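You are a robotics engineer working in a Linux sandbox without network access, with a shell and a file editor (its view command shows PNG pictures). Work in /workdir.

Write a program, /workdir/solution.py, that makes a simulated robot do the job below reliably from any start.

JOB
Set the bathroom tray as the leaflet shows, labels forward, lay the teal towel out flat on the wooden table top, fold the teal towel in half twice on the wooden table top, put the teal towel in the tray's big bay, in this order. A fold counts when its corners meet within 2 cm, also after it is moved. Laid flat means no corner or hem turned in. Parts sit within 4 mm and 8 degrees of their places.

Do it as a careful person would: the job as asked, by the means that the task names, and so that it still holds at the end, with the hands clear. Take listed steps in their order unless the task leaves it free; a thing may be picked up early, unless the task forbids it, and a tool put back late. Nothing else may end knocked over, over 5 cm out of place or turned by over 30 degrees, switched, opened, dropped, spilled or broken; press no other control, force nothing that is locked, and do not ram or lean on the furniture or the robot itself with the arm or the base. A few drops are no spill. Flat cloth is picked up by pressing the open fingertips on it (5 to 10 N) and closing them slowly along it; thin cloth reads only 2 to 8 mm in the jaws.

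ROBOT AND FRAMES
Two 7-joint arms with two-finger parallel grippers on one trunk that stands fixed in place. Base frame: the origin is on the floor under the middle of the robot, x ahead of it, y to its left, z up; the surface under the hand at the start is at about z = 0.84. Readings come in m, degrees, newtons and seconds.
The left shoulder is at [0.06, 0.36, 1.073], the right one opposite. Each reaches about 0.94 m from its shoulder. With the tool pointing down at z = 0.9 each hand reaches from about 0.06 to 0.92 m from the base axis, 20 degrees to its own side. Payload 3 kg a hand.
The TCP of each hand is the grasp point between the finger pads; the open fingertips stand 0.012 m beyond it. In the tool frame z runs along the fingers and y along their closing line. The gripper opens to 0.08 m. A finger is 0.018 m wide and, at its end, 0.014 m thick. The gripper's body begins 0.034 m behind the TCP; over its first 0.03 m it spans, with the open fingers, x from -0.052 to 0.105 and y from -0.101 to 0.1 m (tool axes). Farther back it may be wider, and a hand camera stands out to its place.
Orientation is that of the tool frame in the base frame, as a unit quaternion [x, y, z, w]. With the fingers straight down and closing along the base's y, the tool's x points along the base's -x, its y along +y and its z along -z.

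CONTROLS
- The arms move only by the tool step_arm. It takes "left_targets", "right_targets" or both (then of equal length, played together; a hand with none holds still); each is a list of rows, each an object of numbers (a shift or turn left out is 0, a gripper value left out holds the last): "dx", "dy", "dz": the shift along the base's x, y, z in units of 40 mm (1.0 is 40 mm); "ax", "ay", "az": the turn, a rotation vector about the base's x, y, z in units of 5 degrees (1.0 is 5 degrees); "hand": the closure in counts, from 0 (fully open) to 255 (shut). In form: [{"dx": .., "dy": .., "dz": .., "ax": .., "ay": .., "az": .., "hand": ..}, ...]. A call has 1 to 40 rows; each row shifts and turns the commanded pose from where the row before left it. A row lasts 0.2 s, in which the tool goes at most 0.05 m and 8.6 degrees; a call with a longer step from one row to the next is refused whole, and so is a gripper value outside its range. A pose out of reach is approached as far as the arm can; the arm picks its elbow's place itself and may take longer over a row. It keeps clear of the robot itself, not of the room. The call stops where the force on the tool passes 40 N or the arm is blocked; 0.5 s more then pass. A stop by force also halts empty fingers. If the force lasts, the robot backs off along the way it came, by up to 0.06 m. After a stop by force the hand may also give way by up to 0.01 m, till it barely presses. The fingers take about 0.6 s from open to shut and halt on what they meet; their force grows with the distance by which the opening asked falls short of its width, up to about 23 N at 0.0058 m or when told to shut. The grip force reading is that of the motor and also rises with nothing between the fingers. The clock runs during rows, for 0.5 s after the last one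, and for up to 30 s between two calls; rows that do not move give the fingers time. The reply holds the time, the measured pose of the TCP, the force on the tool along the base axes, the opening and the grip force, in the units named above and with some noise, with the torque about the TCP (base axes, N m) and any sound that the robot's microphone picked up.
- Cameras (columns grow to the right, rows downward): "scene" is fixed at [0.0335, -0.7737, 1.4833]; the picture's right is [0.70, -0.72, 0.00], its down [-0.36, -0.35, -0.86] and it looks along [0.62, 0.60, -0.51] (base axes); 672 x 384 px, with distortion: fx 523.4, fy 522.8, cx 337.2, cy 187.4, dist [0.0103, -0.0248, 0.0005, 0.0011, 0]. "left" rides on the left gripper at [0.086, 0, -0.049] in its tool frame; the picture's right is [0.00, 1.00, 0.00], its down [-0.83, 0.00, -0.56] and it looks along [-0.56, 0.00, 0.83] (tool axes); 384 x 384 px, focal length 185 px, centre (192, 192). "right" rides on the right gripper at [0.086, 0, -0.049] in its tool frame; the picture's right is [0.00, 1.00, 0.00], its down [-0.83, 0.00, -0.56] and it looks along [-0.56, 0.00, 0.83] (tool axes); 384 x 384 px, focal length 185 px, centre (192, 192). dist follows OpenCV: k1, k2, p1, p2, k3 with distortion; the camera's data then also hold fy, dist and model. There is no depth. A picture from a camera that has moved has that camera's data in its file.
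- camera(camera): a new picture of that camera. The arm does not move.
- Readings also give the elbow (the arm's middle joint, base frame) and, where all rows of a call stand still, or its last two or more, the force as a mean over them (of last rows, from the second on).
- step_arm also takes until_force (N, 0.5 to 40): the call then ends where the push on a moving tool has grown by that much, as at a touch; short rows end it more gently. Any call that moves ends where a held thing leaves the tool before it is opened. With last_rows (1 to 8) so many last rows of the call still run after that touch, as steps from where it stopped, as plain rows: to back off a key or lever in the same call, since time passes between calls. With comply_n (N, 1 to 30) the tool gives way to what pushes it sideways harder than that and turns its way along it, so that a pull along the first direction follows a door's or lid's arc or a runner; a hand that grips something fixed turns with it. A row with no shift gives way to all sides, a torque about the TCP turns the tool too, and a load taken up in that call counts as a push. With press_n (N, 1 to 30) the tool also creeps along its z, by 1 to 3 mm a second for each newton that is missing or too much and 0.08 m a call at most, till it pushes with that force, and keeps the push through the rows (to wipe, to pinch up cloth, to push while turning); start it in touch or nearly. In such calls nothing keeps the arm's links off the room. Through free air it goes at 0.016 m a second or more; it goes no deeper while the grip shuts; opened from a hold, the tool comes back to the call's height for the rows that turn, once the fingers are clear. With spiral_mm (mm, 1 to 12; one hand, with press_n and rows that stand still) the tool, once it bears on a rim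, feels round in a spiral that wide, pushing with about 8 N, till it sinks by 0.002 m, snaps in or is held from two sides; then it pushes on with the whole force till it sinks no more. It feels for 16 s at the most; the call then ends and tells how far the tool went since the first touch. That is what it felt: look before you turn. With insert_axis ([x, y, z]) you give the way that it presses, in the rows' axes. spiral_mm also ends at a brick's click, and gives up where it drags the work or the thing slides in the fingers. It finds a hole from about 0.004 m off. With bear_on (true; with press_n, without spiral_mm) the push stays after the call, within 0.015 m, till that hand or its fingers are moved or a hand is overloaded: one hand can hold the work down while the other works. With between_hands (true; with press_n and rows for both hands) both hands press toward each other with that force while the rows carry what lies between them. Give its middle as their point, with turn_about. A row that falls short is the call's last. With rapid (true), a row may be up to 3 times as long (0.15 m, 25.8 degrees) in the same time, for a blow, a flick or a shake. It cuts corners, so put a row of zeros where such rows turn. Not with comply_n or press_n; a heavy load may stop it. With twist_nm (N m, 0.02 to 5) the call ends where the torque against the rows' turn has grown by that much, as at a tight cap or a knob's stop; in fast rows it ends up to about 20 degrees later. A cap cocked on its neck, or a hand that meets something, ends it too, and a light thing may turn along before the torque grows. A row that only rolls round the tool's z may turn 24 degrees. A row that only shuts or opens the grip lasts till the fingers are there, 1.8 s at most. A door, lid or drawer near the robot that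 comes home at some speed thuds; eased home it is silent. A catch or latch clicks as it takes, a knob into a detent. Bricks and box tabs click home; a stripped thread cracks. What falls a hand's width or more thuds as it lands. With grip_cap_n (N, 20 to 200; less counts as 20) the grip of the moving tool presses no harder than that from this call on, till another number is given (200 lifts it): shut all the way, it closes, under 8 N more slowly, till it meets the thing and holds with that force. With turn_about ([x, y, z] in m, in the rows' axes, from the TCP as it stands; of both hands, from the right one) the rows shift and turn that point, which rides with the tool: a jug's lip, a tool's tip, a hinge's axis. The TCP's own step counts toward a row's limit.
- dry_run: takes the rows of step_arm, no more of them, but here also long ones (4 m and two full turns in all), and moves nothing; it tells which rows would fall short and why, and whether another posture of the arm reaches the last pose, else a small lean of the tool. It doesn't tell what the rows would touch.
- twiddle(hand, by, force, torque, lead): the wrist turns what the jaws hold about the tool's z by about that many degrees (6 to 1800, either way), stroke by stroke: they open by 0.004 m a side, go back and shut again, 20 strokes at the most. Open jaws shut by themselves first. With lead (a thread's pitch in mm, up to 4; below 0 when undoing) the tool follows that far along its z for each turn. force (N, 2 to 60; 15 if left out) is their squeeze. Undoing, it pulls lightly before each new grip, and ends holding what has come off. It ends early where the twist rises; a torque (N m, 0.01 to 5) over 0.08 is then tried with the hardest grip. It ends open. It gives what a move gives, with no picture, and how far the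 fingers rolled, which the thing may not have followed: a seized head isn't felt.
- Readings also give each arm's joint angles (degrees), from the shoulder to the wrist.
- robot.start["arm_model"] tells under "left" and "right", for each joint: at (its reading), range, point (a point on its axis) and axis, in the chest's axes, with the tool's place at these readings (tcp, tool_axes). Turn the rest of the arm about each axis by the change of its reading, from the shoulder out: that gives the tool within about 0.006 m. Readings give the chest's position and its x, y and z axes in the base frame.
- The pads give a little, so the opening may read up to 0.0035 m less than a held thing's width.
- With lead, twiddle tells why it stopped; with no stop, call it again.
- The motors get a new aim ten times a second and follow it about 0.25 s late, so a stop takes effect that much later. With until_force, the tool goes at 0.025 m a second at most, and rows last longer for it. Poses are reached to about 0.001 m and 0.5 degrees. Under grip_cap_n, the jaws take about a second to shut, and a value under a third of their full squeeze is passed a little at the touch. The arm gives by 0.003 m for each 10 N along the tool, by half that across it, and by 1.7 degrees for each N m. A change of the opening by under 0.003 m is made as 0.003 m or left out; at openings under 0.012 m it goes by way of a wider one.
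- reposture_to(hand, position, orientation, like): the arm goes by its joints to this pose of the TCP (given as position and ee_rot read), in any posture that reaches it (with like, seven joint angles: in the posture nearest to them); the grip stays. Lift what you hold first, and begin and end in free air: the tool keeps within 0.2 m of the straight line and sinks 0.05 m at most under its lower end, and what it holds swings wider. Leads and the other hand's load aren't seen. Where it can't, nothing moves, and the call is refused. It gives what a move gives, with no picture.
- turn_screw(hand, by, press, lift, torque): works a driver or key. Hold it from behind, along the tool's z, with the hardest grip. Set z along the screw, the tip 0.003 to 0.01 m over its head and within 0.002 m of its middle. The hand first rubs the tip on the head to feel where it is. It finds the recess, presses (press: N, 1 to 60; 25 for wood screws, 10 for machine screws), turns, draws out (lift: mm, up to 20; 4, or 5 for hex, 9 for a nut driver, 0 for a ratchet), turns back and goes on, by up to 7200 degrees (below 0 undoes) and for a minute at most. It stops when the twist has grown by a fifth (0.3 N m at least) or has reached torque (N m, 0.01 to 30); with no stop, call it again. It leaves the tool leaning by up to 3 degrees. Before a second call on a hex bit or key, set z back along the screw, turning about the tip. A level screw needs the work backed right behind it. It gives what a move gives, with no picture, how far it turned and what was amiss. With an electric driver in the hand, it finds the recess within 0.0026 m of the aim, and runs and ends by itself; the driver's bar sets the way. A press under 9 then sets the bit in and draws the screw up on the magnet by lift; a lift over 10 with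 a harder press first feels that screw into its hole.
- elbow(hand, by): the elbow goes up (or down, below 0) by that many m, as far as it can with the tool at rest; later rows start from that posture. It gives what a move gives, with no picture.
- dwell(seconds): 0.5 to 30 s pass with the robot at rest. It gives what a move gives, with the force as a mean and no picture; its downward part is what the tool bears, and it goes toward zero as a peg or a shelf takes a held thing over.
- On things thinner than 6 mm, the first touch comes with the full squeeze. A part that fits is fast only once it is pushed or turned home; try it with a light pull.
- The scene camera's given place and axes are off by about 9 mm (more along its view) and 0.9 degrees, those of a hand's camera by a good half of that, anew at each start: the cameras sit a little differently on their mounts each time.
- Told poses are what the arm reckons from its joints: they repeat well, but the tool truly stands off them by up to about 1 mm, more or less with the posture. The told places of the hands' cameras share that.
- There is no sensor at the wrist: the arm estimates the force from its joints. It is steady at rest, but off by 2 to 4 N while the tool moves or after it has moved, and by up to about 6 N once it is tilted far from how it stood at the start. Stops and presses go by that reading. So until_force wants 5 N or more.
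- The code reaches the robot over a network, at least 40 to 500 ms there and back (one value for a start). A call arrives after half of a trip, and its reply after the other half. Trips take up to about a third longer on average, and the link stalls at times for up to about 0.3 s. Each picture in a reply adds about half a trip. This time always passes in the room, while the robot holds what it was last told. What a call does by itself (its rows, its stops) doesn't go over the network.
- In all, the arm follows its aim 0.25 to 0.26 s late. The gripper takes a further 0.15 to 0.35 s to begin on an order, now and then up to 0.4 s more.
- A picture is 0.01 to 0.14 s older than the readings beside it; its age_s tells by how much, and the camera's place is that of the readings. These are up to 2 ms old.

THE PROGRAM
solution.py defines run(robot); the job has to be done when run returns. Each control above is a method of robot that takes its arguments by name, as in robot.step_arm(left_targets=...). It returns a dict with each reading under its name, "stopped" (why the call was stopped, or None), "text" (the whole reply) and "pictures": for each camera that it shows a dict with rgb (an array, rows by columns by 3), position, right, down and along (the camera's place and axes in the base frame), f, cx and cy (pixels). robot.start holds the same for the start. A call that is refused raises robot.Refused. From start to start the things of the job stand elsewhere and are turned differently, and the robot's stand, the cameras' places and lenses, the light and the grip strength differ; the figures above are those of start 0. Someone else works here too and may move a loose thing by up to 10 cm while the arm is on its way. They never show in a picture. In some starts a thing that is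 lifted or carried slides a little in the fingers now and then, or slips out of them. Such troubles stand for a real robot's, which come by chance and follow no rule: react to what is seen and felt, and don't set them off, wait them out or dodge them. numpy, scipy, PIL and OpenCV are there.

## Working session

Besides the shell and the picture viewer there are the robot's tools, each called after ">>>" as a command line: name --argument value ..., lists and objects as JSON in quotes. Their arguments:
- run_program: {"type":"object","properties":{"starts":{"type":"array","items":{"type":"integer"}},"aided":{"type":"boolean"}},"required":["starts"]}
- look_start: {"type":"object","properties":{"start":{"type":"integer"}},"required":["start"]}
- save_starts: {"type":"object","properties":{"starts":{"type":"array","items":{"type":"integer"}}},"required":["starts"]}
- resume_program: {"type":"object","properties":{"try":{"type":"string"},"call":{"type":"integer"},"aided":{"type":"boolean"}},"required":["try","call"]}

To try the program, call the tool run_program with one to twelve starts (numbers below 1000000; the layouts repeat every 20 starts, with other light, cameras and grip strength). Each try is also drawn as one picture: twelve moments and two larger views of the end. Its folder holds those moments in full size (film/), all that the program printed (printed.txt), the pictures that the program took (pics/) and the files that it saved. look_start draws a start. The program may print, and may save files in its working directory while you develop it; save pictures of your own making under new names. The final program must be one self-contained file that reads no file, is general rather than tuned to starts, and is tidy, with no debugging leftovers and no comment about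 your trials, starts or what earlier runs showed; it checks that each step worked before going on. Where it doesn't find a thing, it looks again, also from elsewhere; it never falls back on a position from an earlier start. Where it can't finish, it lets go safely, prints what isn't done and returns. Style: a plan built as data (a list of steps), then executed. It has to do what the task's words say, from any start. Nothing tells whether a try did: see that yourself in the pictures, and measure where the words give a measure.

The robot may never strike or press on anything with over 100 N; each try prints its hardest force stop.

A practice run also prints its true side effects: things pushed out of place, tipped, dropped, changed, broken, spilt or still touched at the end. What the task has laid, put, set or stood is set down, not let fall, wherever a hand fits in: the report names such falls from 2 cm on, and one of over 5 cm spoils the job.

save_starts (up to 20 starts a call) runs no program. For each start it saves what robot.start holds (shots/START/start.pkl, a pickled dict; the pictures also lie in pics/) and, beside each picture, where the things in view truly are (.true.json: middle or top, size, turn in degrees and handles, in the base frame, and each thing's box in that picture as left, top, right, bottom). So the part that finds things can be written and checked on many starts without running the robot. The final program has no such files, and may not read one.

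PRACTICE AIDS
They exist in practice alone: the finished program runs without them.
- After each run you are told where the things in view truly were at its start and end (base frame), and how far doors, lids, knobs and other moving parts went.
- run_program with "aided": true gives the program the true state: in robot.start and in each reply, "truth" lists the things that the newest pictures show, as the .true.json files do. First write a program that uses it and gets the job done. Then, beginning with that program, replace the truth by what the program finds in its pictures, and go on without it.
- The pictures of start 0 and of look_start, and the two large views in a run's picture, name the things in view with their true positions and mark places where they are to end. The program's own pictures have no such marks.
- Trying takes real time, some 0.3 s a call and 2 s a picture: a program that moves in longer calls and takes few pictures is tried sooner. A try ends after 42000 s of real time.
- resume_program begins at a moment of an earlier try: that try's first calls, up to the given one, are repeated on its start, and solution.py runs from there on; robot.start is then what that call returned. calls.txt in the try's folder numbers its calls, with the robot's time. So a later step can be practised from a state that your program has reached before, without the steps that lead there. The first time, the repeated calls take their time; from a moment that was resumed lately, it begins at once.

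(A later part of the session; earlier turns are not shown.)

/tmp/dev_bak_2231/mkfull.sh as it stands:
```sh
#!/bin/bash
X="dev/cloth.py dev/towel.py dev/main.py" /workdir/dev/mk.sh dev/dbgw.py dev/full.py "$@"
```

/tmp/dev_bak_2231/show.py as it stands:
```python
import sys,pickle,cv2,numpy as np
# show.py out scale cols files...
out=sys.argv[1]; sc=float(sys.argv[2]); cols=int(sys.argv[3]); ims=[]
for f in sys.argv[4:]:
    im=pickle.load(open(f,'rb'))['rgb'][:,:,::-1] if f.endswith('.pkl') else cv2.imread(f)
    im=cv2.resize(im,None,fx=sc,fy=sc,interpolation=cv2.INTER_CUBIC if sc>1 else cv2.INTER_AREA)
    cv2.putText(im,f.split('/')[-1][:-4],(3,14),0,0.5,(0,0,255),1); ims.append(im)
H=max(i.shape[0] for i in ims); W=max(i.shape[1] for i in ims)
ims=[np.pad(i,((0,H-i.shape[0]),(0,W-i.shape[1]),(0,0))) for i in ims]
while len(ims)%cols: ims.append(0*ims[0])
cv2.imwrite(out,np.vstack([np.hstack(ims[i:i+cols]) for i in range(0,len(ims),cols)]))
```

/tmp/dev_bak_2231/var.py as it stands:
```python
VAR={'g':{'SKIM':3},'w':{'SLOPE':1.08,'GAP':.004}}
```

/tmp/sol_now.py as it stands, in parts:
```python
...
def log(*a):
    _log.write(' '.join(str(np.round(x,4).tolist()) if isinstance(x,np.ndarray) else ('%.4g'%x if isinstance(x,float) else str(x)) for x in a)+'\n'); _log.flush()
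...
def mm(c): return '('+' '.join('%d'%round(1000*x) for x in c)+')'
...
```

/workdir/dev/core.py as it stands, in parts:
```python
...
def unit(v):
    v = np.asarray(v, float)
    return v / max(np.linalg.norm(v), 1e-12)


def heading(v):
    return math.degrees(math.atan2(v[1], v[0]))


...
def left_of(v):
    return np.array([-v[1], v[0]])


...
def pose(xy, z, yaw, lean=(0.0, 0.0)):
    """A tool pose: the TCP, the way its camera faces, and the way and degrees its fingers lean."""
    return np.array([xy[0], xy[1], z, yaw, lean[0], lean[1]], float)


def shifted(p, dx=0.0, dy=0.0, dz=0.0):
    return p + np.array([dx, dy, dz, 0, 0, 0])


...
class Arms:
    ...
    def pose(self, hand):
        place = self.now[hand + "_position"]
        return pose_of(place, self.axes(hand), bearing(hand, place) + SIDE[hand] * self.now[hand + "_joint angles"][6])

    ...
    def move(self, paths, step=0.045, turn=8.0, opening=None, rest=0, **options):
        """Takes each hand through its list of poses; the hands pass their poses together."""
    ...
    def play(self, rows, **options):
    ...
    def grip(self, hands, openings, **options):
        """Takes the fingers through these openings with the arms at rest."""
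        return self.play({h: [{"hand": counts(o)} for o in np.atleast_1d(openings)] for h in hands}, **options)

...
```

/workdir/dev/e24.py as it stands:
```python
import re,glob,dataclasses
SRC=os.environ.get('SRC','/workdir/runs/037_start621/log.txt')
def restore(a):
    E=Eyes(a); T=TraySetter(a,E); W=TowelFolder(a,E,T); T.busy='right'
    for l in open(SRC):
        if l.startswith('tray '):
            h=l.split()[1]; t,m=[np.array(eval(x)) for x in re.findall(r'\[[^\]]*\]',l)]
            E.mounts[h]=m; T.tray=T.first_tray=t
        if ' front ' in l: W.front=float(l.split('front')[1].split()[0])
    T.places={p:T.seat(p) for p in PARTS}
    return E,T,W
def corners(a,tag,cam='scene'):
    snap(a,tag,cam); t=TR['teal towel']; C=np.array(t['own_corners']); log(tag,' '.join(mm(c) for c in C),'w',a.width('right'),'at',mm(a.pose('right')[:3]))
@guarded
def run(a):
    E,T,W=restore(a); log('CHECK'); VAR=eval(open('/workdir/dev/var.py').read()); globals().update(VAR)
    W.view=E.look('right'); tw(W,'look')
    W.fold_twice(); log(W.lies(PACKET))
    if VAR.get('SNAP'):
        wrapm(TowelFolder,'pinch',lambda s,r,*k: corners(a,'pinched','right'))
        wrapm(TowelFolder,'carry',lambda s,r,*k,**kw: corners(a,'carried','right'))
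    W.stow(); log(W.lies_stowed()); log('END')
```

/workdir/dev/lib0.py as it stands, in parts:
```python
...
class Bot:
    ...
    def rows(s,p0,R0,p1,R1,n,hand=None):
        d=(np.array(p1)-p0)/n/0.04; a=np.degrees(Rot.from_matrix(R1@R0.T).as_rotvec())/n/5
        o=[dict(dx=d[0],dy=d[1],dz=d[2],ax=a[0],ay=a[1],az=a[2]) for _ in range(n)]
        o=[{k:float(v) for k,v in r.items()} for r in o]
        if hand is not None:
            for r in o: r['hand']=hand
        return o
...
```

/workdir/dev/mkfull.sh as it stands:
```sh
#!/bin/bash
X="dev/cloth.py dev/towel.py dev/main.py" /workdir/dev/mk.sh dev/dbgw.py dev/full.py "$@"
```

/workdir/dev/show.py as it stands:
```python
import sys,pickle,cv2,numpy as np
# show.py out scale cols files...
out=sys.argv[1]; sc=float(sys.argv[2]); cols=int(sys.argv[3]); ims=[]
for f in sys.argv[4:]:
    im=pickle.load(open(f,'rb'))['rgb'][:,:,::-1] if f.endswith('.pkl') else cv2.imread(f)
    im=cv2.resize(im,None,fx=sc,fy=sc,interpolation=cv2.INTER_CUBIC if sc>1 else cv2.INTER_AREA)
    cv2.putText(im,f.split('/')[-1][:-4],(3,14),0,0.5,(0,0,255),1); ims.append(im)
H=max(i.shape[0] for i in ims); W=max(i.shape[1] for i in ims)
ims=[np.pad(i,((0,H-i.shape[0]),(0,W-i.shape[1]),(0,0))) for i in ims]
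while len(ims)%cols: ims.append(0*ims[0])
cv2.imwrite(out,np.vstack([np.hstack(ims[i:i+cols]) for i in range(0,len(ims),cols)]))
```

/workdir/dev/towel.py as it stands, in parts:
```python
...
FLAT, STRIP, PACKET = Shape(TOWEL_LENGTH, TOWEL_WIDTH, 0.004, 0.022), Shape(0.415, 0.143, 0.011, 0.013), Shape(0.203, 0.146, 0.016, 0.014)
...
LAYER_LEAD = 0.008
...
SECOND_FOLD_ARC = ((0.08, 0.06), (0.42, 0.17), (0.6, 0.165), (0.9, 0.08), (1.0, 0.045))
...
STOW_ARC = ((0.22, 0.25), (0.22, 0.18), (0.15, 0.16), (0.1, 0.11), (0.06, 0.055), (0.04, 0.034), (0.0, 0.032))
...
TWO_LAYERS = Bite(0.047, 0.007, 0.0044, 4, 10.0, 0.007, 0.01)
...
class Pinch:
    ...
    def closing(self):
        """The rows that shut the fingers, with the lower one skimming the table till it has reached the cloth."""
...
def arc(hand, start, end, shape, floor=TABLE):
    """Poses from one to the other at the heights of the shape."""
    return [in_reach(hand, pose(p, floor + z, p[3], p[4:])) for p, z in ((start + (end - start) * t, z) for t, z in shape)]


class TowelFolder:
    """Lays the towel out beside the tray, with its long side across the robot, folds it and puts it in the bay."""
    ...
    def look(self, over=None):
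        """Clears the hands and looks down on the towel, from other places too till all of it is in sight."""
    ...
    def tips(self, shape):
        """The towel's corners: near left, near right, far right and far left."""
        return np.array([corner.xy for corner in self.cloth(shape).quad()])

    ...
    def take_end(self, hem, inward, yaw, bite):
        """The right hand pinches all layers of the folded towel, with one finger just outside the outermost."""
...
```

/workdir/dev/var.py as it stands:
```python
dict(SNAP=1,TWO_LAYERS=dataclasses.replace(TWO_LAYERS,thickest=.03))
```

View /workdir/v/a.png

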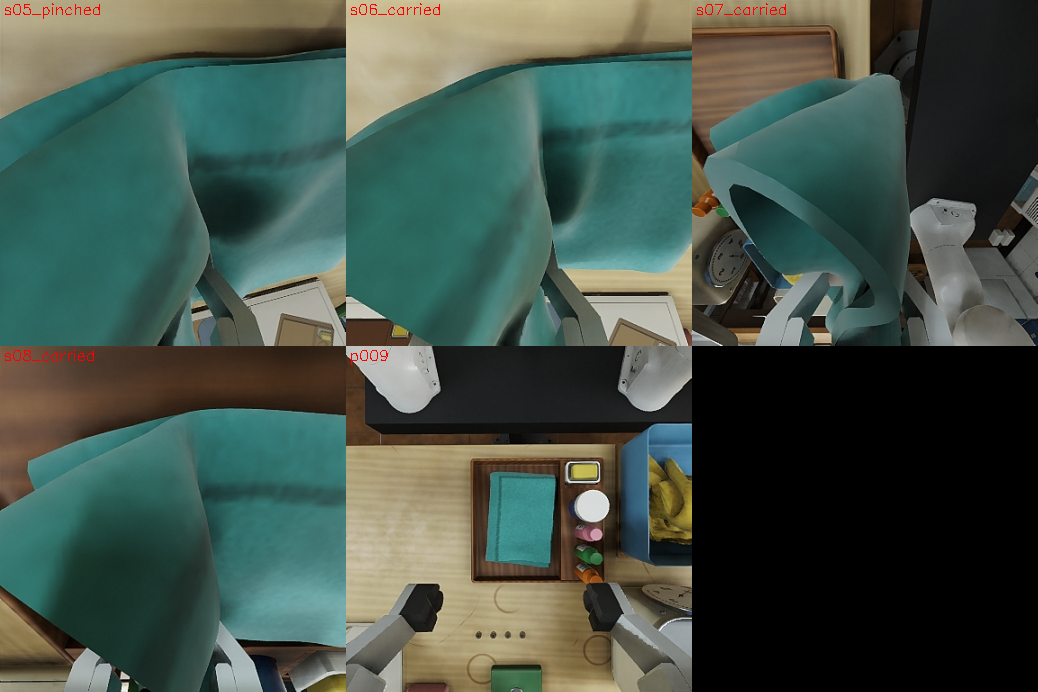

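```bash
cd /workdir
grep -B12 -A12 -E "^FOLD_TWICE" runs/037_start636/log.txt | cut -c1-190 | head -40; cat dev/tv.py
```

```text
 p49 look t418 (299 -631 843) (594 -624 849) (595 -218 843) (303 -218 843) 1
    quad (301 -221) (301 -631) (594 -628) (591 -218) sides (410 293 410 290) bow 9 area 1201 True front 0.272 side -0.191
>> done: lay the towel flat
FOLD_ONCE
  p50 tip (1 3) true(-1 0)
  p51 tip (-1 0) true(1 0)
  pinch [315, -268, 855, -90, 0, 0] [313, -581, 855, 90, 0, 0]
  held 0.0058 0.0058 pinch t426
  held 0.0058 0.0058 carry t430
 p52 look t438 (597 -635 857) (592 -626 848) (591 -215 843) (592 -228 856) 0.51
    quad (445 -218) (451 -635) (596 -635) (591 -222) sides (417 146 413 146) bow 7 area 584 True front 0.272 side -0.191
>> done: fold the towel once
FOLD_TWICE
  p53 hem (541 -221) shift -1
  pinch [542, -239, 858, 1, 0, -4]
  held 0.0122 pinch t444
  held 0.0118 carry t448
 p54 look t453 (597 -633 852) (592 -625 845) (610 -595 859) (602 -626 854) 0.28
    quad (449 -430) (450 -629) (595 -630) (591 -412) sides (198 145 218 143) bow 16 area 319 True front 0.272 side -0.191
   RAISE ['_run_code:88', '<module>:74', 'run:2106', 'run:1980', 'execute:1964']
>> setback: fold the towel again: it did not come out right
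   at [340, 500, 1180, -10, 0, 0] [600, -547, 1160, 0, -34, 0] 0.08 0.08
LET_GO
 p56 look t457 (597 -633 852) (592 -625 845) (610 -595 859) (602 -626 854) 0.28
    quad (447 -427) (450 -629) (593 -629) (592 -413) sides (202 144 216 146) bow 18 area 319 True front 0.272 side -0.191
"""tv.py half cols run:start:n,n[@x,y] ... -> v/a.png: top-down crops round the towel with the true corners"""
import sys,pickle,cv2,numpy as np
half=float(sys.argv[1]); N=440; ims=[]
for a in sys.argv[3:]:
    r,s,ns=a.split(':')
    for n in ns.split(','):
        import glob
        p=pickle.load(open(glob.glob('/workdir/runs/0%s_*start%s*/p%03d.pkl'%(r,s,int(n)))[0],'rb')); t=p['truth']['teal towel']; C=np.array(t['own_corners']); c=np.array(t['centre'][:2])
        from scipy.spatial.transform import Rotation as R
        A=np.array([p['right'],p['down'],p['along']]).T; o=np.array(p['position'])+A@p['mount'][:3]; A=A@R.from_rotvec(p['mount'][3:]).as_matrix()
        g=np.linspace(half,-half,N); P=np.stack([*np.meshgrid(c[0]+g,c[1]+g,indexing='ij'),np.full((N,N),.855)],-1); L=(P-o)@A; uv=np.float32(191.5+p['f']*L[...,:2]/L[...,2:])
        im=cv2.remap(p['rgb'][:,:,::-1].copy(),uv[...,0],uv[...,1],cv2.INTER_CUBIC); im=np.uint8(np.clip(im*1.25,0,255))
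        for k,q in zip(('0','1','A','B'),C):
            q=o+(q-o)*(.855-o[2])/(q[2]-o[2]); u=tuple(int(x) for x in ((half-(q[:2]-c))/2/half*N)[::-1]); cv2.circle(im,u,2,(0,0,255),-1); cv2.putText(im,k,(u[0]+3,u[1]-3),0,.4,(0,0,255),1)
        cv2.putText(im,'%s p%s'%(s,n),(3,12),0,.45,(0,255,255),1); ims.append(im)
c=int(sys.argv[2]); ims+=[0*ims[0]]*(-len(ims)%c); cv2.imwrite('/workdir/v/a.png',np.vstack([np.hstack(ims[i:i+c]) for i in range(0,len(ims),c)]))
```

```bash
cd /workdir; python3 dev/show.py v/a.png 1.1 3 runs/037_start636/p053.pkl runs/044_start621/p002.pkl runs/037_start628/p068.pkl runs/037_start636/p054.pkl runs/044_start621/p003.pkl runs/037_start628/p069.pkl; for r in 037_start621 037_start628; do grep -A5 -E "^FOLD_TWICE" runs/$r/log.txt | cut -c1-190; grep -B4 -E "^FOLD_TWICE" runs/$r/log.txt | grep "look\|quad"; done
```

```text
FOLD_TWICE
  p74 hem (544 -173) shift -2
  pinch [544, -191, 858, 1, 0, -4]
  held 0.0086 pinch t526
  held 0.0076 carry t530
 p75 look t535 (598 -590 849) (596 -586 843) (607 -576 861) (605 -589 854) 0.27
 p73 look t520 (599 -587 855) (598 -583 843) (593 -171 843) (594 -180 853) 0.51
    quad (444 -167) (451 -584) (598 -589) (593 -177) sides (418 147 413 149) bow 8 area 591 True front 0.272 side -0.139
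FOLD_TWICE
  p68 hem (543 -119) shift -3
  pinch [543, -135, 858, 1, 0, -4]
  held 0.0077 pinch t589
  held 0.0069 carry t593
 p69 look t598 (614 -533 852) (612 -521 865) (601 -527 843) (600 -536 848) 0.27
 p67 look t582 (594 -125 850) (591 -115 843) (601 -526 843) (600 -534 847) 0.52
    quad (449 -119) (459 -534) (601 -533) (593 -119) sides (415 142 414 144) bow 6 area 587 True front 0.273 side -0.090
```

View /workdir/v/a.png

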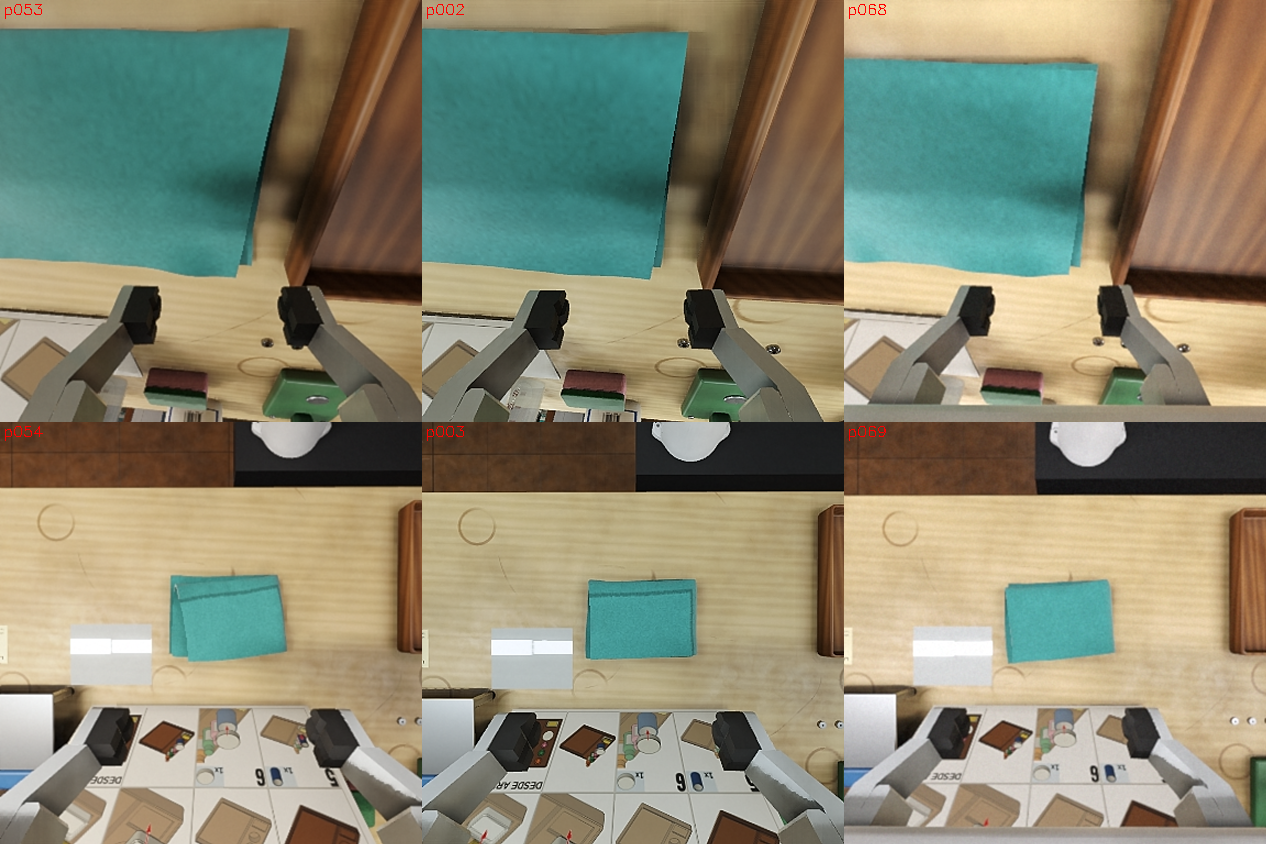

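```bash
cd /workdir; cat > dev/e27.py <<'E'
exec(open('/workdir/dev/e24.py').read().split('@guarded')[0])
@guarded
def run(a):
    E,T,W=restore(a); log('CHECK'); VAR=eval(open('/workdir/dev/var.py').read()); globals().update(VAR)
    W.view=E.look('right')
    nl,nr,fr,fl=W.tips(STRIP); along=unit(fr-fl); across=-left_of(along)
    def pinch(s,P):
        p=P['right']
        a.move({'right':[shifted(p.pose,dz=.025),p.pose]},step=.025); rows=[{},*p.closing(),{},{}]
        for k0,k1 in ((0,3),(3,5),(5,7),(7,11)):
            a.play({'right':rows[k0:k1]},press_n=p.bite.press); corners(a,'c%d'%k1,'right'); log('  F',a.now['right_ft_force'])
    TowelFolder.pinch=pinch
    W.take_end(fl+VAR.get('INSET',.05)*unit(nl-fl),along,heading(-across)+180,TWO_LAYERS)
    start=a.pose('right'); end=pose(fr+.047*across-(.039+LAYER_LEAD)*along,0,start[3])
    for k,p in enumerate(arc('right',start,end,SECOND_FOLD_ARC)):
        a.move({'right':p},step=.03)
        if k in (0,2,4): corners(a,'a%d'%k,'right')
    a.grip(['right'],.06); corners(a,'open','right')
    a.move({'right':shifted(a.pose('right'),dz=.04)}); corners(a,'clear','right')
E
echo "dict(TWO_LAYERS=dataclasses.replace(TWO_LAYERS,thickest=.03))" > dev/var.py; dev/mkfull.sh dev/e27.py
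```

```text
2137 solution.py
```

>>> resume_program --try "037_start621" --call 287 --aided true

```text
start 621: the program ran to its end; ended at 539 s after 24 calls; force stops 0; side effects: none; picture: runs/045_start621/film.png
truly, at the start (base frame, m): shampoo refill middle [0.514, -0.16, 0.888], turned 31.0 degrees; shower gel refill middle [0.523, 0.019, 0.894], turned 11.0 degrees; body lotion refill middle [0.541, -0.073, 0.894], turned 133.0 degrees; tooth mug middle [0.456, 0.024, 0.887], turned 69.0 degrees; china soap dish middle [0.455, -0.082, 0.856], turned -10.0 degrees; lemon soap middle [0.367, -0.005, 0.856], turned -102.0 degrees; mug cover middle [0.365, -0.09, 0.854], turned -90.0 degrees; teal towel middle [0.461, -0.387, 0.86], its own corners [[0.541, -0.298, 0.843], [0.467, -0.372, 0.843], [0.289, -0.352, 0.843], [0.469, -0.549, 0.843]], 35% lying open; wooden table top top [0.695, -0.4, 0.84], turned -90.0 degrees; tray's big bay top [0.455, -0.036, 0.846], turned -90.0 degrees; wooden bathroom tray middle [0.455, 0.01, 0.855], turned -90.0 degrees; stud press lever middle [0.806, -0.04, 1.162], turned to -0.0 degrees (shut 0.0, open 38.0); press stud middle [0.73, -0.025, 0.842], turned 90.0 degrees; press stud middle [0.73, -0.06, 0.842], turned 90.0 degrees; press stud middle [0.73, -0.095, 0.842], turned 90.0 degrees; press stud middle [0.73, -0.13, 0.842], turned 90.0 degrees
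truly, at the end (base frame, m): shampoo refill middle [0.565, 0.107, 0.894], turned -93.0 degrees; shower gel refill middle [0.524, 0.108, 0.894], turned -91.0 degrees; body lotion refill middle [0.48, 0.108, 0.894], turned -89.0 degrees; tooth mug middle [0.427, 0.108, 0.887], turned 53.0 degrees; china soap dish middle [0.351, 0.108, 0.872], turned 90.0 degrees; lemon soap middle [0.351, 0.109, 0.883], turned -90.0 degrees; mug cover middle [0.428, 0.107, 0.923], turned -93.0 degrees; teal towel middle [0.526, -0.489, 0.852], its own corners [[0.599, -0.592, 0.849], [0.59, -0.585, 0.843], [0.598, -0.579, 0.866], [0.597, -0.595, 0.854]], 26% lying open; tray's big bay top [0.455, -0.036, 0.846], turned -90.0 degrees; film sleeve middle [0.6, -0.7, 0.84], its own corners [[0.66, -0.78, 0.84], [0.66, -0.62, 0.84], [0.54, -0.62, 0.84], [0.54, -0.78, 0.84]], 100% lying open; bathroom tray leaflet middle [0.795, -0.525, 0.973], turned -90.0 degrees; small cream tub middle [0.422, 0.501, 0.902], turned -90.0 degrees; yellow t-shirt middle [0.418, 0.307, 0.89], its own corners (two of the hem, then the upper outer ends) [[0.41, 0.387, 0.858], [0.421, 0.315, 0.857], [0.32, 0.258, 0.857], [0.494, 0.362, 0.857]], the middle of its top edge [0.394, 0.219, 0.864], 20% lying open; small blue tub middle [0.409, 0.311, 0.894], turned -90.0 degrees; long beige tray middle [0.43, -0.577, 0.575], turned -90.0 degrees; measuring beaker middle [0.93, -0.38, 0.885], turned -90.0 degrees
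truly, parts that move: stud press lever turns from 0 (shut) to 38 (open) degrees: -0 at the start, -0 to -0 on the way, -0 at the end; stud press ram slides from 0 (shut) to 46 (open) mm: -0 at the start, -0 to -0 on the way, -0 at the end
```

```bash
cd /workdir; cat runs/045_start621/log.txt | cut -c1-200; python3 dev/show.py v/a.png 0.9 3 runs/045_start621/s*.png
```

```text
CHECK
  p2 hem (543 -171) shift -2
c3 (598 -586 859) (591 -580 843) (590 -167 843) (592 -176 858) w 0.0403 at (544 -194 857)
  F [-0.1, 2.9, 4.5]
c5 (598 -586 859) (591 -580 843) (586 -173 844) (589 -183 864) w 0.0271 at (544 -203 857)
  F [1.1, -0.2, 10.7]
c7 (598 -586 859) (591 -580 843) (584 -181 847) (584 -186 867) w 0.0149 at (544 -208 858)
  F [0.9, 4.0, 7.5]
c11 (598 -586 859) (591 -580 843) (582 -187 846) (582 -190 865) w 0.0092 at (545 -214 858)
  F [1.5, 4.2, 8.1]
a0 (598 -586 858) (591 -580 843) (579 -220 870) (579 -217 890) w 0.0079 at (544 -243 895)
a2 (598 -586 858) (591 -580 843) (585 -390 979) (586 -388 998) w 0.0079 at (548 -411 1005)
a4 (599 -592 850) (590 -586 843) (585 -518 865) (588 -521 881) w 0.0079 at (549 -544 886)
open (599 -592 850) (590 -585 843) (597 -571 882) (594 -580 885) w 0.0601 at (550 -544 885)
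clear (599 -592 849) (590 -585 843) (598 -579 866) (597 -595 854) w 0.0601 at (549 -544 925)
```

View /workdir/v/a.png

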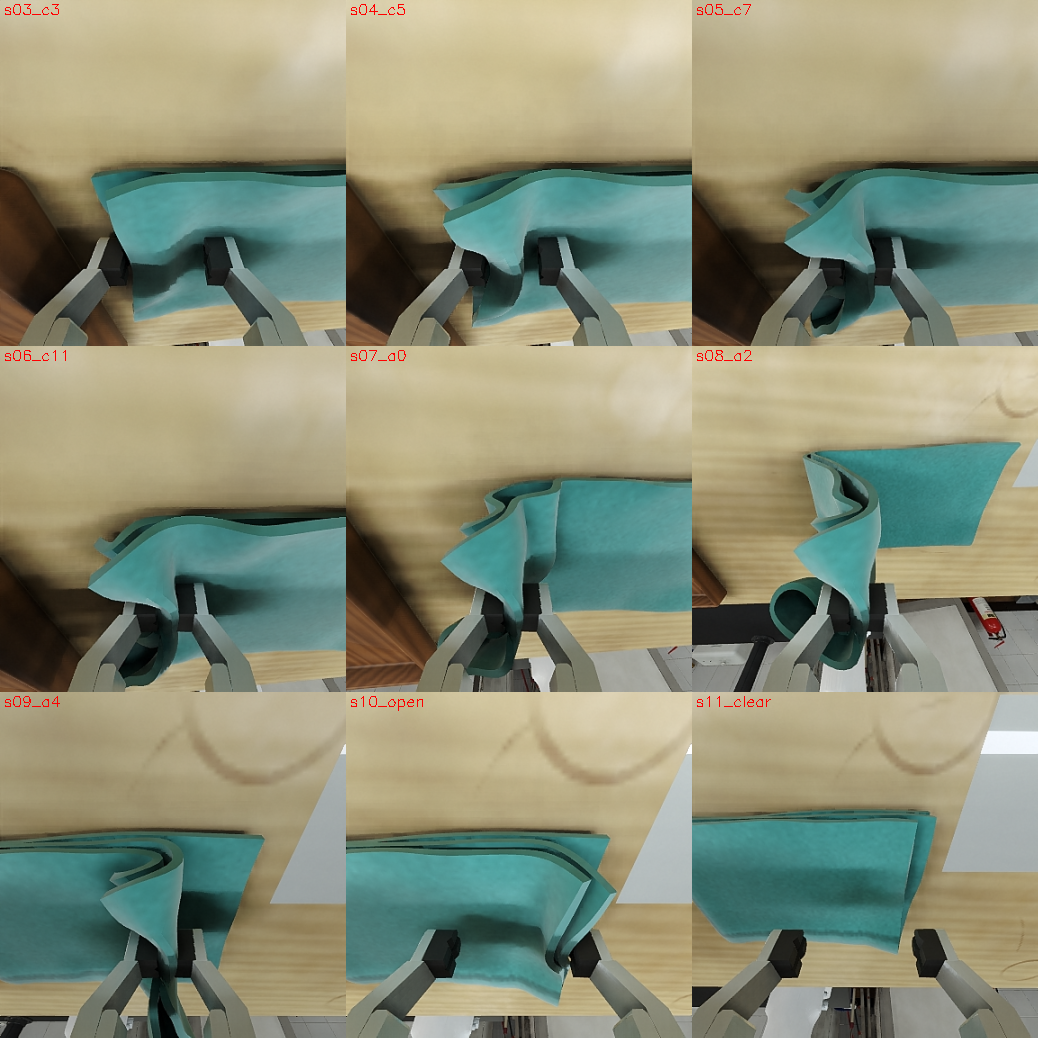

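```bash
cd /workdir
cat dev/room.py; sed -n 1,260p dev/tray.py
```

```text
def shell(x, y, up, spacing):
    """Points on the faces of a box, in the tool frame; up counts from the TCP toward the wrist."""
    ticks = [np.linspace(a, b, math.ceil((b - a) / spacing) + 1) for a, b in (x, y, up)]
    grid = np.stack(np.meshgrid(*ticks, indexing="ij"), -1)
    face = np.ones(grid.shape[:3], bool)
    face[1:-1, 1:-1, 1:-1] = False
    return grid[face] * [1, 1, -1]


HAND_BODY = np.vstack([
    shell((-0.021, 0.021), (-0.103, 0.103), (0.034, 0.055), 0.016),
    shell((-0.027, 0.027), (-0.103, 0.103), (0.065, 0.085), 0.016),
    shell((-0.033, 0.033), (-0.103, 0.103), (0.10, 0.18), 0.018),
    shell((-0.052, -0.03), (-0.02, 0.02), (0.038, 0.056), 0.014),
    shell((0.03, 0.11), (-0.018, 0.018), (0.045, 0.09), 0.016),
    solid(*((disc(0.039 if up < 0.12 else 0.046, 16), -up) for up in np.arange(0.07, 0.21, 0.015)))])


def hand_points(*openings):
    """Points on the hand with its fingers at these openings, in the tool frame."""
    finger = np.vstack([shell((-0.009, 0.009), (0.0, 0.014), (-FINGERTIP, 0.008), 0.007),
                        shell((-0.011, 0.011), (0.006, 0.026), (0.018, 0.034), 0.011)])
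    return np.vstack([HAND_BODY] + [(finger + [0.0, opening / 2, 0.0]) * [1, side, 1] for opening in openings for side in (1, -1)])


def block(place, size, rounding=0.0):
    """An upright prism with rounded corners that stands at this place."""
    return np.array([place[0], place[1], place[2] + size[2] / 2, *towards(place[3]), *np.divide(size, 2), rounding])


def clearance(points, blocks):
    """The least distance of the points from the blocks, up to 0.02 m."""
    least, low, high = 0.02, points.min(0), points.max(0)
    for x, y, z, cos, sin, half_x, half_y, half_z, rounding in blocks:
        span = np.array([abs(cos) * half_x + abs(sin) * half_y, abs(sin) * half_x + abs(cos) * half_y, half_z]) + least
        if np.any(low > (x, y, z) + span) or np.any(high < (x, y, z) - span):
            continue
        dx, dy, dz = (points - (x, y, z)).T
        over_x = np.maximum(np.abs(cos * dx + sin * dy) - half_x + rounding, 0.0)
        over_y = np.maximum(np.abs(cos * dy - sin * dx) - half_y + rounding, 0.0)
        beside = np.maximum(np.hypot(over_x, over_y) - rounding, 0.0)
        least = min(least, np.hypot(beside, np.maximum(np.abs(dz) - half_z, 0.0)).min())
    return least


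def pose_clearance(p, points, blocks):
    return clearance(p[:3] + points @ tool_axes(p).T, blocks)


def reachable(hand, p):
    if wrist_distance(hand, p) > WRIST_REACH + 0.003:
        return False
    bend, turn = wrist_angles(hand, p)
    return bend >= 12.0 and -200.0 <= turn <= 116.0


def leg_is_free(hand, a, b, points, blocks, margin):
    stops = math.ceil(np.linalg.norm((b - a)[:3]) / 0.015 + np.linalg.norm((b - a)[3:]) / 9.0)
    return all(wrist_distance(hand, p) <= WRIST_REACH + 0.008 and pose_clearance(p, points, blocks) >= margin
               for p in np.linspace(a, b, stops + 1)[1:])


def bends(start, goal, load, blocks, stops):
    """The stops on the shortest level way on which the load, given by points about its place, keeps clear."""
    nodes = np.vstack([start, stops, goal])
    lengths = np.zeros((len(nodes), len(nodes)))
    for (i, a), (j, b) in itertools.combinations(enumerate(nodes), 2):
        length = np.linalg.norm(b - a)
        line = np.c_[np.linspace(a, b, math.ceil(length / 0.01) + 1), np.zeros(math.ceil(length / 0.01) + 1)]
        room = clearance((line[:, None] + load).reshape(-1, 3), blocks)
        lengths[i, j] = (room >= 0.0045) * (length + 0.02 + 10.0 * max(0.012 - room, 0.0))
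    before = csgraph.dijkstra(lengths, directed=False, indices=0, return_predecessors=True)[1]
    way, node = [], before[-1]
    while node > 0:
        way, node = [nodes[node]] + way, before[node]
    return way


def route(hand, start, goal, points, blocks, load=None, stops=None):
    """The poses of the lowest free way from start to goal, or None. A load is carried round things by way of the stops."""
    margin = 0.009 if load is None else 0.004
    ends = [min(margin, pose_clearance(p, points, blocks) - 0.001) for p in (start, goal)]
    for level in np.arange(min(start[2], goal[2]), max(start[2], goal[2], 1.12) + 0.02, 0.02):
        first, last = (shifted(p, dz=max(level - p[2], 0.0)) for p in (start, goal))
        ways = [[]]
        if load is not None:
            ways = [bends(first[:2], last[:2], load + [0.0, 0.0, level], blocks, stops)]
            ways += sorted(stops[:, None], key=lambda way: np.linalg.norm(way - [start[:2], goal[:2]], axis=1).sum())[:10]
        for way in ways:
            middle = [np.r_[xy, level, between[3:]] for xy, between in zip(way, np.linspace(first, last, len(way) + 2)[1:])]
            path = [start, first, *middle, last, goal]
            margins = [ends[0], *[max(min(ends), 0.003)] * (len(middle) + 1), ends[1]]
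            if all(leg_is_free(hand, a, b, points, blocks, least) for a, b, least in zip(path, path[1:], margins)):
                return [b for a, b in zip(path, path[1:]) if np.any(a != b)] or [goal]
    return None


# Place and size in the tray's frame: its walls and its strip.
TRAY_BLOCKS = (((-0.136, 0.0, 0.0), (0.008, 0.30, TRAY_RIM)), ((0.136, 0.0, 0.0), (0.008, 0.30, TRAY_RIM)),
               ((0.0, -0.146, 0.0), (0.28, 0.008, TRAY_RIM)), ((0.0, 0.101, 0.0), (0.28, 0.098, TRAY_RIM)))
# What the hands keep out of beside the tray: the scale's pan, its body, the tub and the laundry in it.
KEEP_OUT = (((0.264, 0.269, 0.206), (0.324, 0.334, 0.02), 0.0), ((0.264, 0.269, 0.19), (0.29, 0.30, 0.02), 0.0),
            ((0.261, 0.27, 0.0), (0.24, 0.21, 0.16), 0.01),
            ((-0.046, 0.301, 0.0), (0.27, 0.22, 0.098), 0.01), ((-0.04, 0.31, 0.0), (0.2, 0.16, 0.14), 0.05))


REST = {"left": pose((0.34, 0.50), 1.18, -10.0), "right": pose((0.34, -0.50), 1.18, 10.0)}
LOOK_DOWN = (-34.0, 0.0)
# From where each camera looks at the tray: the TCP's place in the tray's frame, its height and its yaw.
TRAY_VIEWS = {"left": (((-0.04, 0.0), 1.08, 0.0), ((0.0, 0.03), 1.10, -100.0), ((0.03, -0.06), 1.10, -185.0)),
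              "right": (((-0.03, -0.05), 1.09, 10.0), ((0.02, -0.06), 1.10, 130.0), ((-0.05, 0.05), 1.04, 80.0))}
# The yaws and heights from which the left camera faces the two edges of a label that is turned forward.
LABEL_VIEWS = ((65.0, 1.0), (-60.0, 1.08))
CARRY_GAP = 0.013
ASKEW_DOUBT = 0.12
RIGHTING_PITCHES = (0, 20, -20, 45, -45, -60, 68)
NUDGES = np.vstack([disc(0.0023, 6), turned(disc(0.004, 6), 30.0), disc(0.0048, 6)])


class Eyes:
    """Takes pictures with the hands' cameras and keeps what is known of the errors of their mounts."""

    def __init__(self, arms):
        self.arms = arms
        self.mounts = {}

    def look(self, hand):
        picture = self.arms.call("camera", camera=hand)["pictures"][hand]
        return View(picture, self.arms.now[hand + "_position"], self.arms.axes(hand), self.arms.width(hand),
                    self.mounts.get(hand, np.zeros(6)))


@dataclass
class Hold:
    """A pose in which a hand holds a part, with the room that it takes and the loose parts that are in its way."""
    pose: np.ndarray
    sweep: np.ndarray
    blockers: list
    cost: float

    @property
    def burden(self):
        return self.cost + 3.0 * len(self.blockers)


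@dataclass
class Transfer:
    """How a hand takes a part at one place and sets it down at another."""
    hand: str
    part: Part
    goal: np.ndarray
    take: Hold
    put: Hold
    cost: float
    slides: bool = False

    @property
    def blockers(self):
        return [part for part in PARTS if part in self.take.blockers + self.put.blockers]


def backed(p, distance=None):
    """The pose, drawn back along the fingers; by default till they are clear of what they held."""
    if distance is None:
        distance = 0.04 if np.linalg.norm(p[4:]) > 10.0 else 0.075
    return shifted(p, *(-tool_axes(p)[:, 2] * distance))


def leaned_with(hand, p, place):
    """The pose of a hand that holds an upright part, when the part lies askew at this place instead."""
    turn = leaning(place[4:])
    return pose_of(place[:3] + turn @ (p[:3] - place[:3]), turn @ tool_axes(p), easy_yaw(hand, place, p[3]))


def part_block(part, place):
    if is_askew(place):
        frame = np.r_[place[:3], heading(place[4:])]
        corners = local(np.vstack(part.solids(place)), frame)
        low, size = corners.min(0), np.ptp(corners, axis=0)
        return block((*placed(np.array([low + size * (0.5, 0.5, 0.0)]), frame)[0], frame[3]), size, 0.005)
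    return block(place, part.size, 0.005 if part.kind == "bar" else part.size[0] / 2)


class TraySetter:
    """Finds the tray and the parts, and sets each part into its seat."""

    def __init__(self, arms, eyes):
        self.arms, self.eyes = arms, eyes
        self.tray = self.first_tray = None
        self.places = {}
        self.unsure = set()
        self.busy = "right"
        self.way_back = []
        self.checked = False

    # What is where

    def on_tray(self, place):
        return np.r_[placed(np.array([place[:3]], float), self.tray)[0], place[3] + self.tray[3]]

    def seat(self, part):
        return self.on_tray(part.seat)

    def is_on_strip(self, place):
        return local(place[:3], self.tray)[0, 1] > 0.06

    def ground(self, xy):
        return TABLE + TRAY_FLOOR * (depth_inside(TRAY_OUTLINE, local(np.r_[xy[:2], 0.0], self.tray)[0]) > 0.0)

    def floor_under(self, part, xy):
        return self.seat(part)[2] if np.linalg.norm(xy[:2] - self.seat(part)[:2]) < 0.012 else self.ground(xy)

    def knows_all(self):
        return len(self.places) == len(PARTS)

    def is_seated(self, part, closely=False):
        """Whether the part sits as the job asks; or closely, with room left for errors of sight."""
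        if is_askew(self.places[part]):
            return False
        error = self.places[part] - self.seat(part)
        turn = {"bottle": wrap(error[3]), "bar": wrap(error[3], 180.0)}.get(part.kind, 0.0)
        if closely:
            return np.linalg.norm(error[:3]) < (0.003 if part is SOAP else 0.0045) and abs(turn) <= 4.5
        return np.linalg.norm(error[:3]) < (0.004 if part is SOAP else 0.0055) and abs(turn) <= 7.0

    def blocks(self, without=(), tray=True):
        if self.tray is None:
            return []
        blocks = [block((*placed(np.array([at]), self.first_tray)[0], self.first_tray[3]), size, rounding)
                  for at, size, rounding in KEEP_OUT]
        blocks += [block(self.on_tray((*at, 0.0)), size) for at, size in TRAY_BLOCKS if tray]
        return blocks + [part_block(part, place) for part, place in self.places.items() if part not in without]

    def hidden(self, views, part, place=None):
        """For each view, the pixels of the other parts that may hide this one or be taken for it."""
        def matters(view, other, there):
            if place is None or other.colour == part.colour:
                return True
            nearer = np.linalg.norm((there - view.origin[[0, 1, 2, 2]])[:2]) < np.linalg.norm(place[:2] - view.origin[:2])
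            return there[2] > place[2] + 0.002 or nearer and there[2] + other.height > place[2] + 0.4 * part.height + 0.015

        return [view.mask(*(corners for other, there in self.places.items() if other is not part and matters(view, other, there)
                            for corners in other.solids(there))) for view in views]

    def fits(self, views, part, places, window):
        """For each rough place: the part's likeness there, the sharpness of its edges, its fitted place and what hides it."""
        for place in places:
            place = np.r_[place[:2], self.floor_under(part, place), place[3]]
            hidden = self.hidden(views, part, place)
            place, sharpness = fit_part(views, part, place, hidden, window)
            yield likeness(views, part, place, hidden), sharpness, place, hidden

    def adopt(self, views, part, fits, turn=None):
        """Takes the best fit for the part's place, if it is good enough. A label that is not seen keeps the given turn."""
        fits = [fit for fit in fits if fit[0] > 0.4 and fit[0] + fit[1] > 1.35]
        if not fits:
            return False
        place, hidden = max(fits, key=lambda fit: fit[0] + fit[1])[2:]
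        if is_askew(place) and part.kind != "bar":
            place[3] = heading(place[4:])
        elif part.kind == "bottle":
            facing, seen = label_heading(views, part, place, hidden)
            place[3] = facing if seen or turn is None else turn
            for hole in map(self.seat, (ORANGE, GREEN, PINK)):
                if np.linalg.norm(place[:2] - hole[:2]) < 0.008:
                    place[:2] = hole[:2]
        self.places[part] = place
        return True

    def locate(self, views, part, near, window=0.003):
        """Looks for the part within a window round this place; tells whether it was found."""
        return self.adopt(views, part, self.fits(views, part, [near], window), near[3])

    def search(self, views, part, last):
        """Looks for the part all over and where it last was, and askew too if it may have fallen; tells whether it was found."""
        chart, hidden = Chart(self.tray[:2] + (-0.19, -0.42), self.tray[:2] + (0.26, 0.2), 0.002), self.hidden(views, part)
        fits = list(self.fits(views, part, spot_part(views, part, chart, TABLE + 0.003, hidden), 0.012))
        if last is not None:
            fits += self.fits(views, part, [last], 0.003)
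        if last is not None or all(like < 0.6 for like, *_ in fits):
            for place in spot_askew(views, part, chart, hidden):
                place, sharpness = fit_askew(views, part, place, hidden)
                if np.linalg.norm(place[4:]) > 12.0 or place[2] - self.floor_under(part, place) > 0.012:
                    fits.append((likeness(views, part, place, hidden), sharpness - ASKEW_DOUBT, place, hidden))
        return self.adopt(views, part, fits)

    def confirm(self, hand, part):
        """Looks for the part at its known place, from where the hand is."""
        from_above = np.linalg.norm(self.arms.pose(hand)[4:]) < 15.0
        return self.locate([self.eyes.look(hand)], part, self.places[part], 0.012 if from_above else 0.003)

    # Moving about

    def use(self, hand):
        """Gets the other hand out of the way."""
        self.rest(other_than(hand))
        self.busy = hand

    def rest(self, hand):
        if self.arms.miss(hand, REST[hand])[0] > 0.01:
            self.go(hand, REST[hand], 0.08)
        self.arms.straighten(hand, ELBOW_UP)

    def park(self):
        for hand in (self.busy, other_than(self.busy)):
            self.rest(hand)

    def go(self, hand, goal, opening):
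        way = route(hand, self.arms.pose(hand), goal, hand_points(max(opening, self.arms.width(hand))), self.blocks())
        if way is None:
            raise Setback(f"the {hand} hand has no free way")
        self.arms.travel({hand: way}, opening=opening, rest=1)
        self.arms.check(hand, goal)

    def view_tray(self, hand):
        """Pictures of the tray from several sides; they give its place and the error of this camera's mount."""
        self.use(hand)
        views, known = [], self.tray
        if hand == "left":
            for xy in ((0.50, 0.06), (0.50, -0.15), (0.50, 0.27)):
                self.go(hand, in_reach(hand, pose(xy if self.tray is None else self.tray[:2] - (0.0, 0.05), 1.17, 0.0, LOOK_DOWN)), 0.08)
                views = [self.eyes.look(hand)]
                tray = spot_tray(views[0])
                if tray is not None:
                    break
            else:
                raise Setback("the tray was not found")
            self.tray = tray
            self.first_tray = tray if self.first_tray is None else self.first_tray
        for xy, z, yaw in TRAY_VIEWS[hand]:
            at = self.on_tray((*xy, 0.0, yaw))
            self.go(hand, in_reach(hand, pose(at, z, at[3])), 0.08)
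            views.append(self.eyes.look(hand))
        if hand in self.eyes.mounts:
            tray = fit_tray(views, self.tray)[0]
            moved = np.linalg.norm((tray - known)[:2]) > 0.002 or abs(tray[3] - known[3]) > 0.8
            self.tray = tray if moved else known
            return views
        tray, mount, met = fit_tray(views, self.tray, np.zeros(6))
        if met < 0.6:
            raise Setback("the tray's holes were not made out")
        self.tray, self.eyes.mounts[hand] = tray, mount
        if np.linalg.norm(tray[:2] - self.first_tray[:2]) < 0.02:
            self.first_tray = tray
        return views

    def survey(self):
        """Finds the tray and all the parts; those that stood on the tray are first sought where it has taken them."""
        before = self.tray
        views, known = self.view_tray("left"), self.places
        for place in known.values():
            on_tray = local(place[:3], before)[0]
            if depth_inside(TRAY_OUTLINE, on_tray) > 0.0:
                place[:4] = self.on_tray((*on_tray, place[3] - before[3]))
        covered = [part for part, top in ((DISH, SOAP), (MUG, COVER)) if top in known and self.is_seated(top)]
        self.places = {part: known[part] for part in covered}
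        try:
            for part in PARTS:
                if part in known and part not in (*covered, *self.unsure):
                    self.locate(views, part, known[part])
            for part in PARTS:
                if part not in self.places and not self.search(views, part, known.get(part)):
                    raise Setback(f"the {part.name} was not found")
        finally:
```

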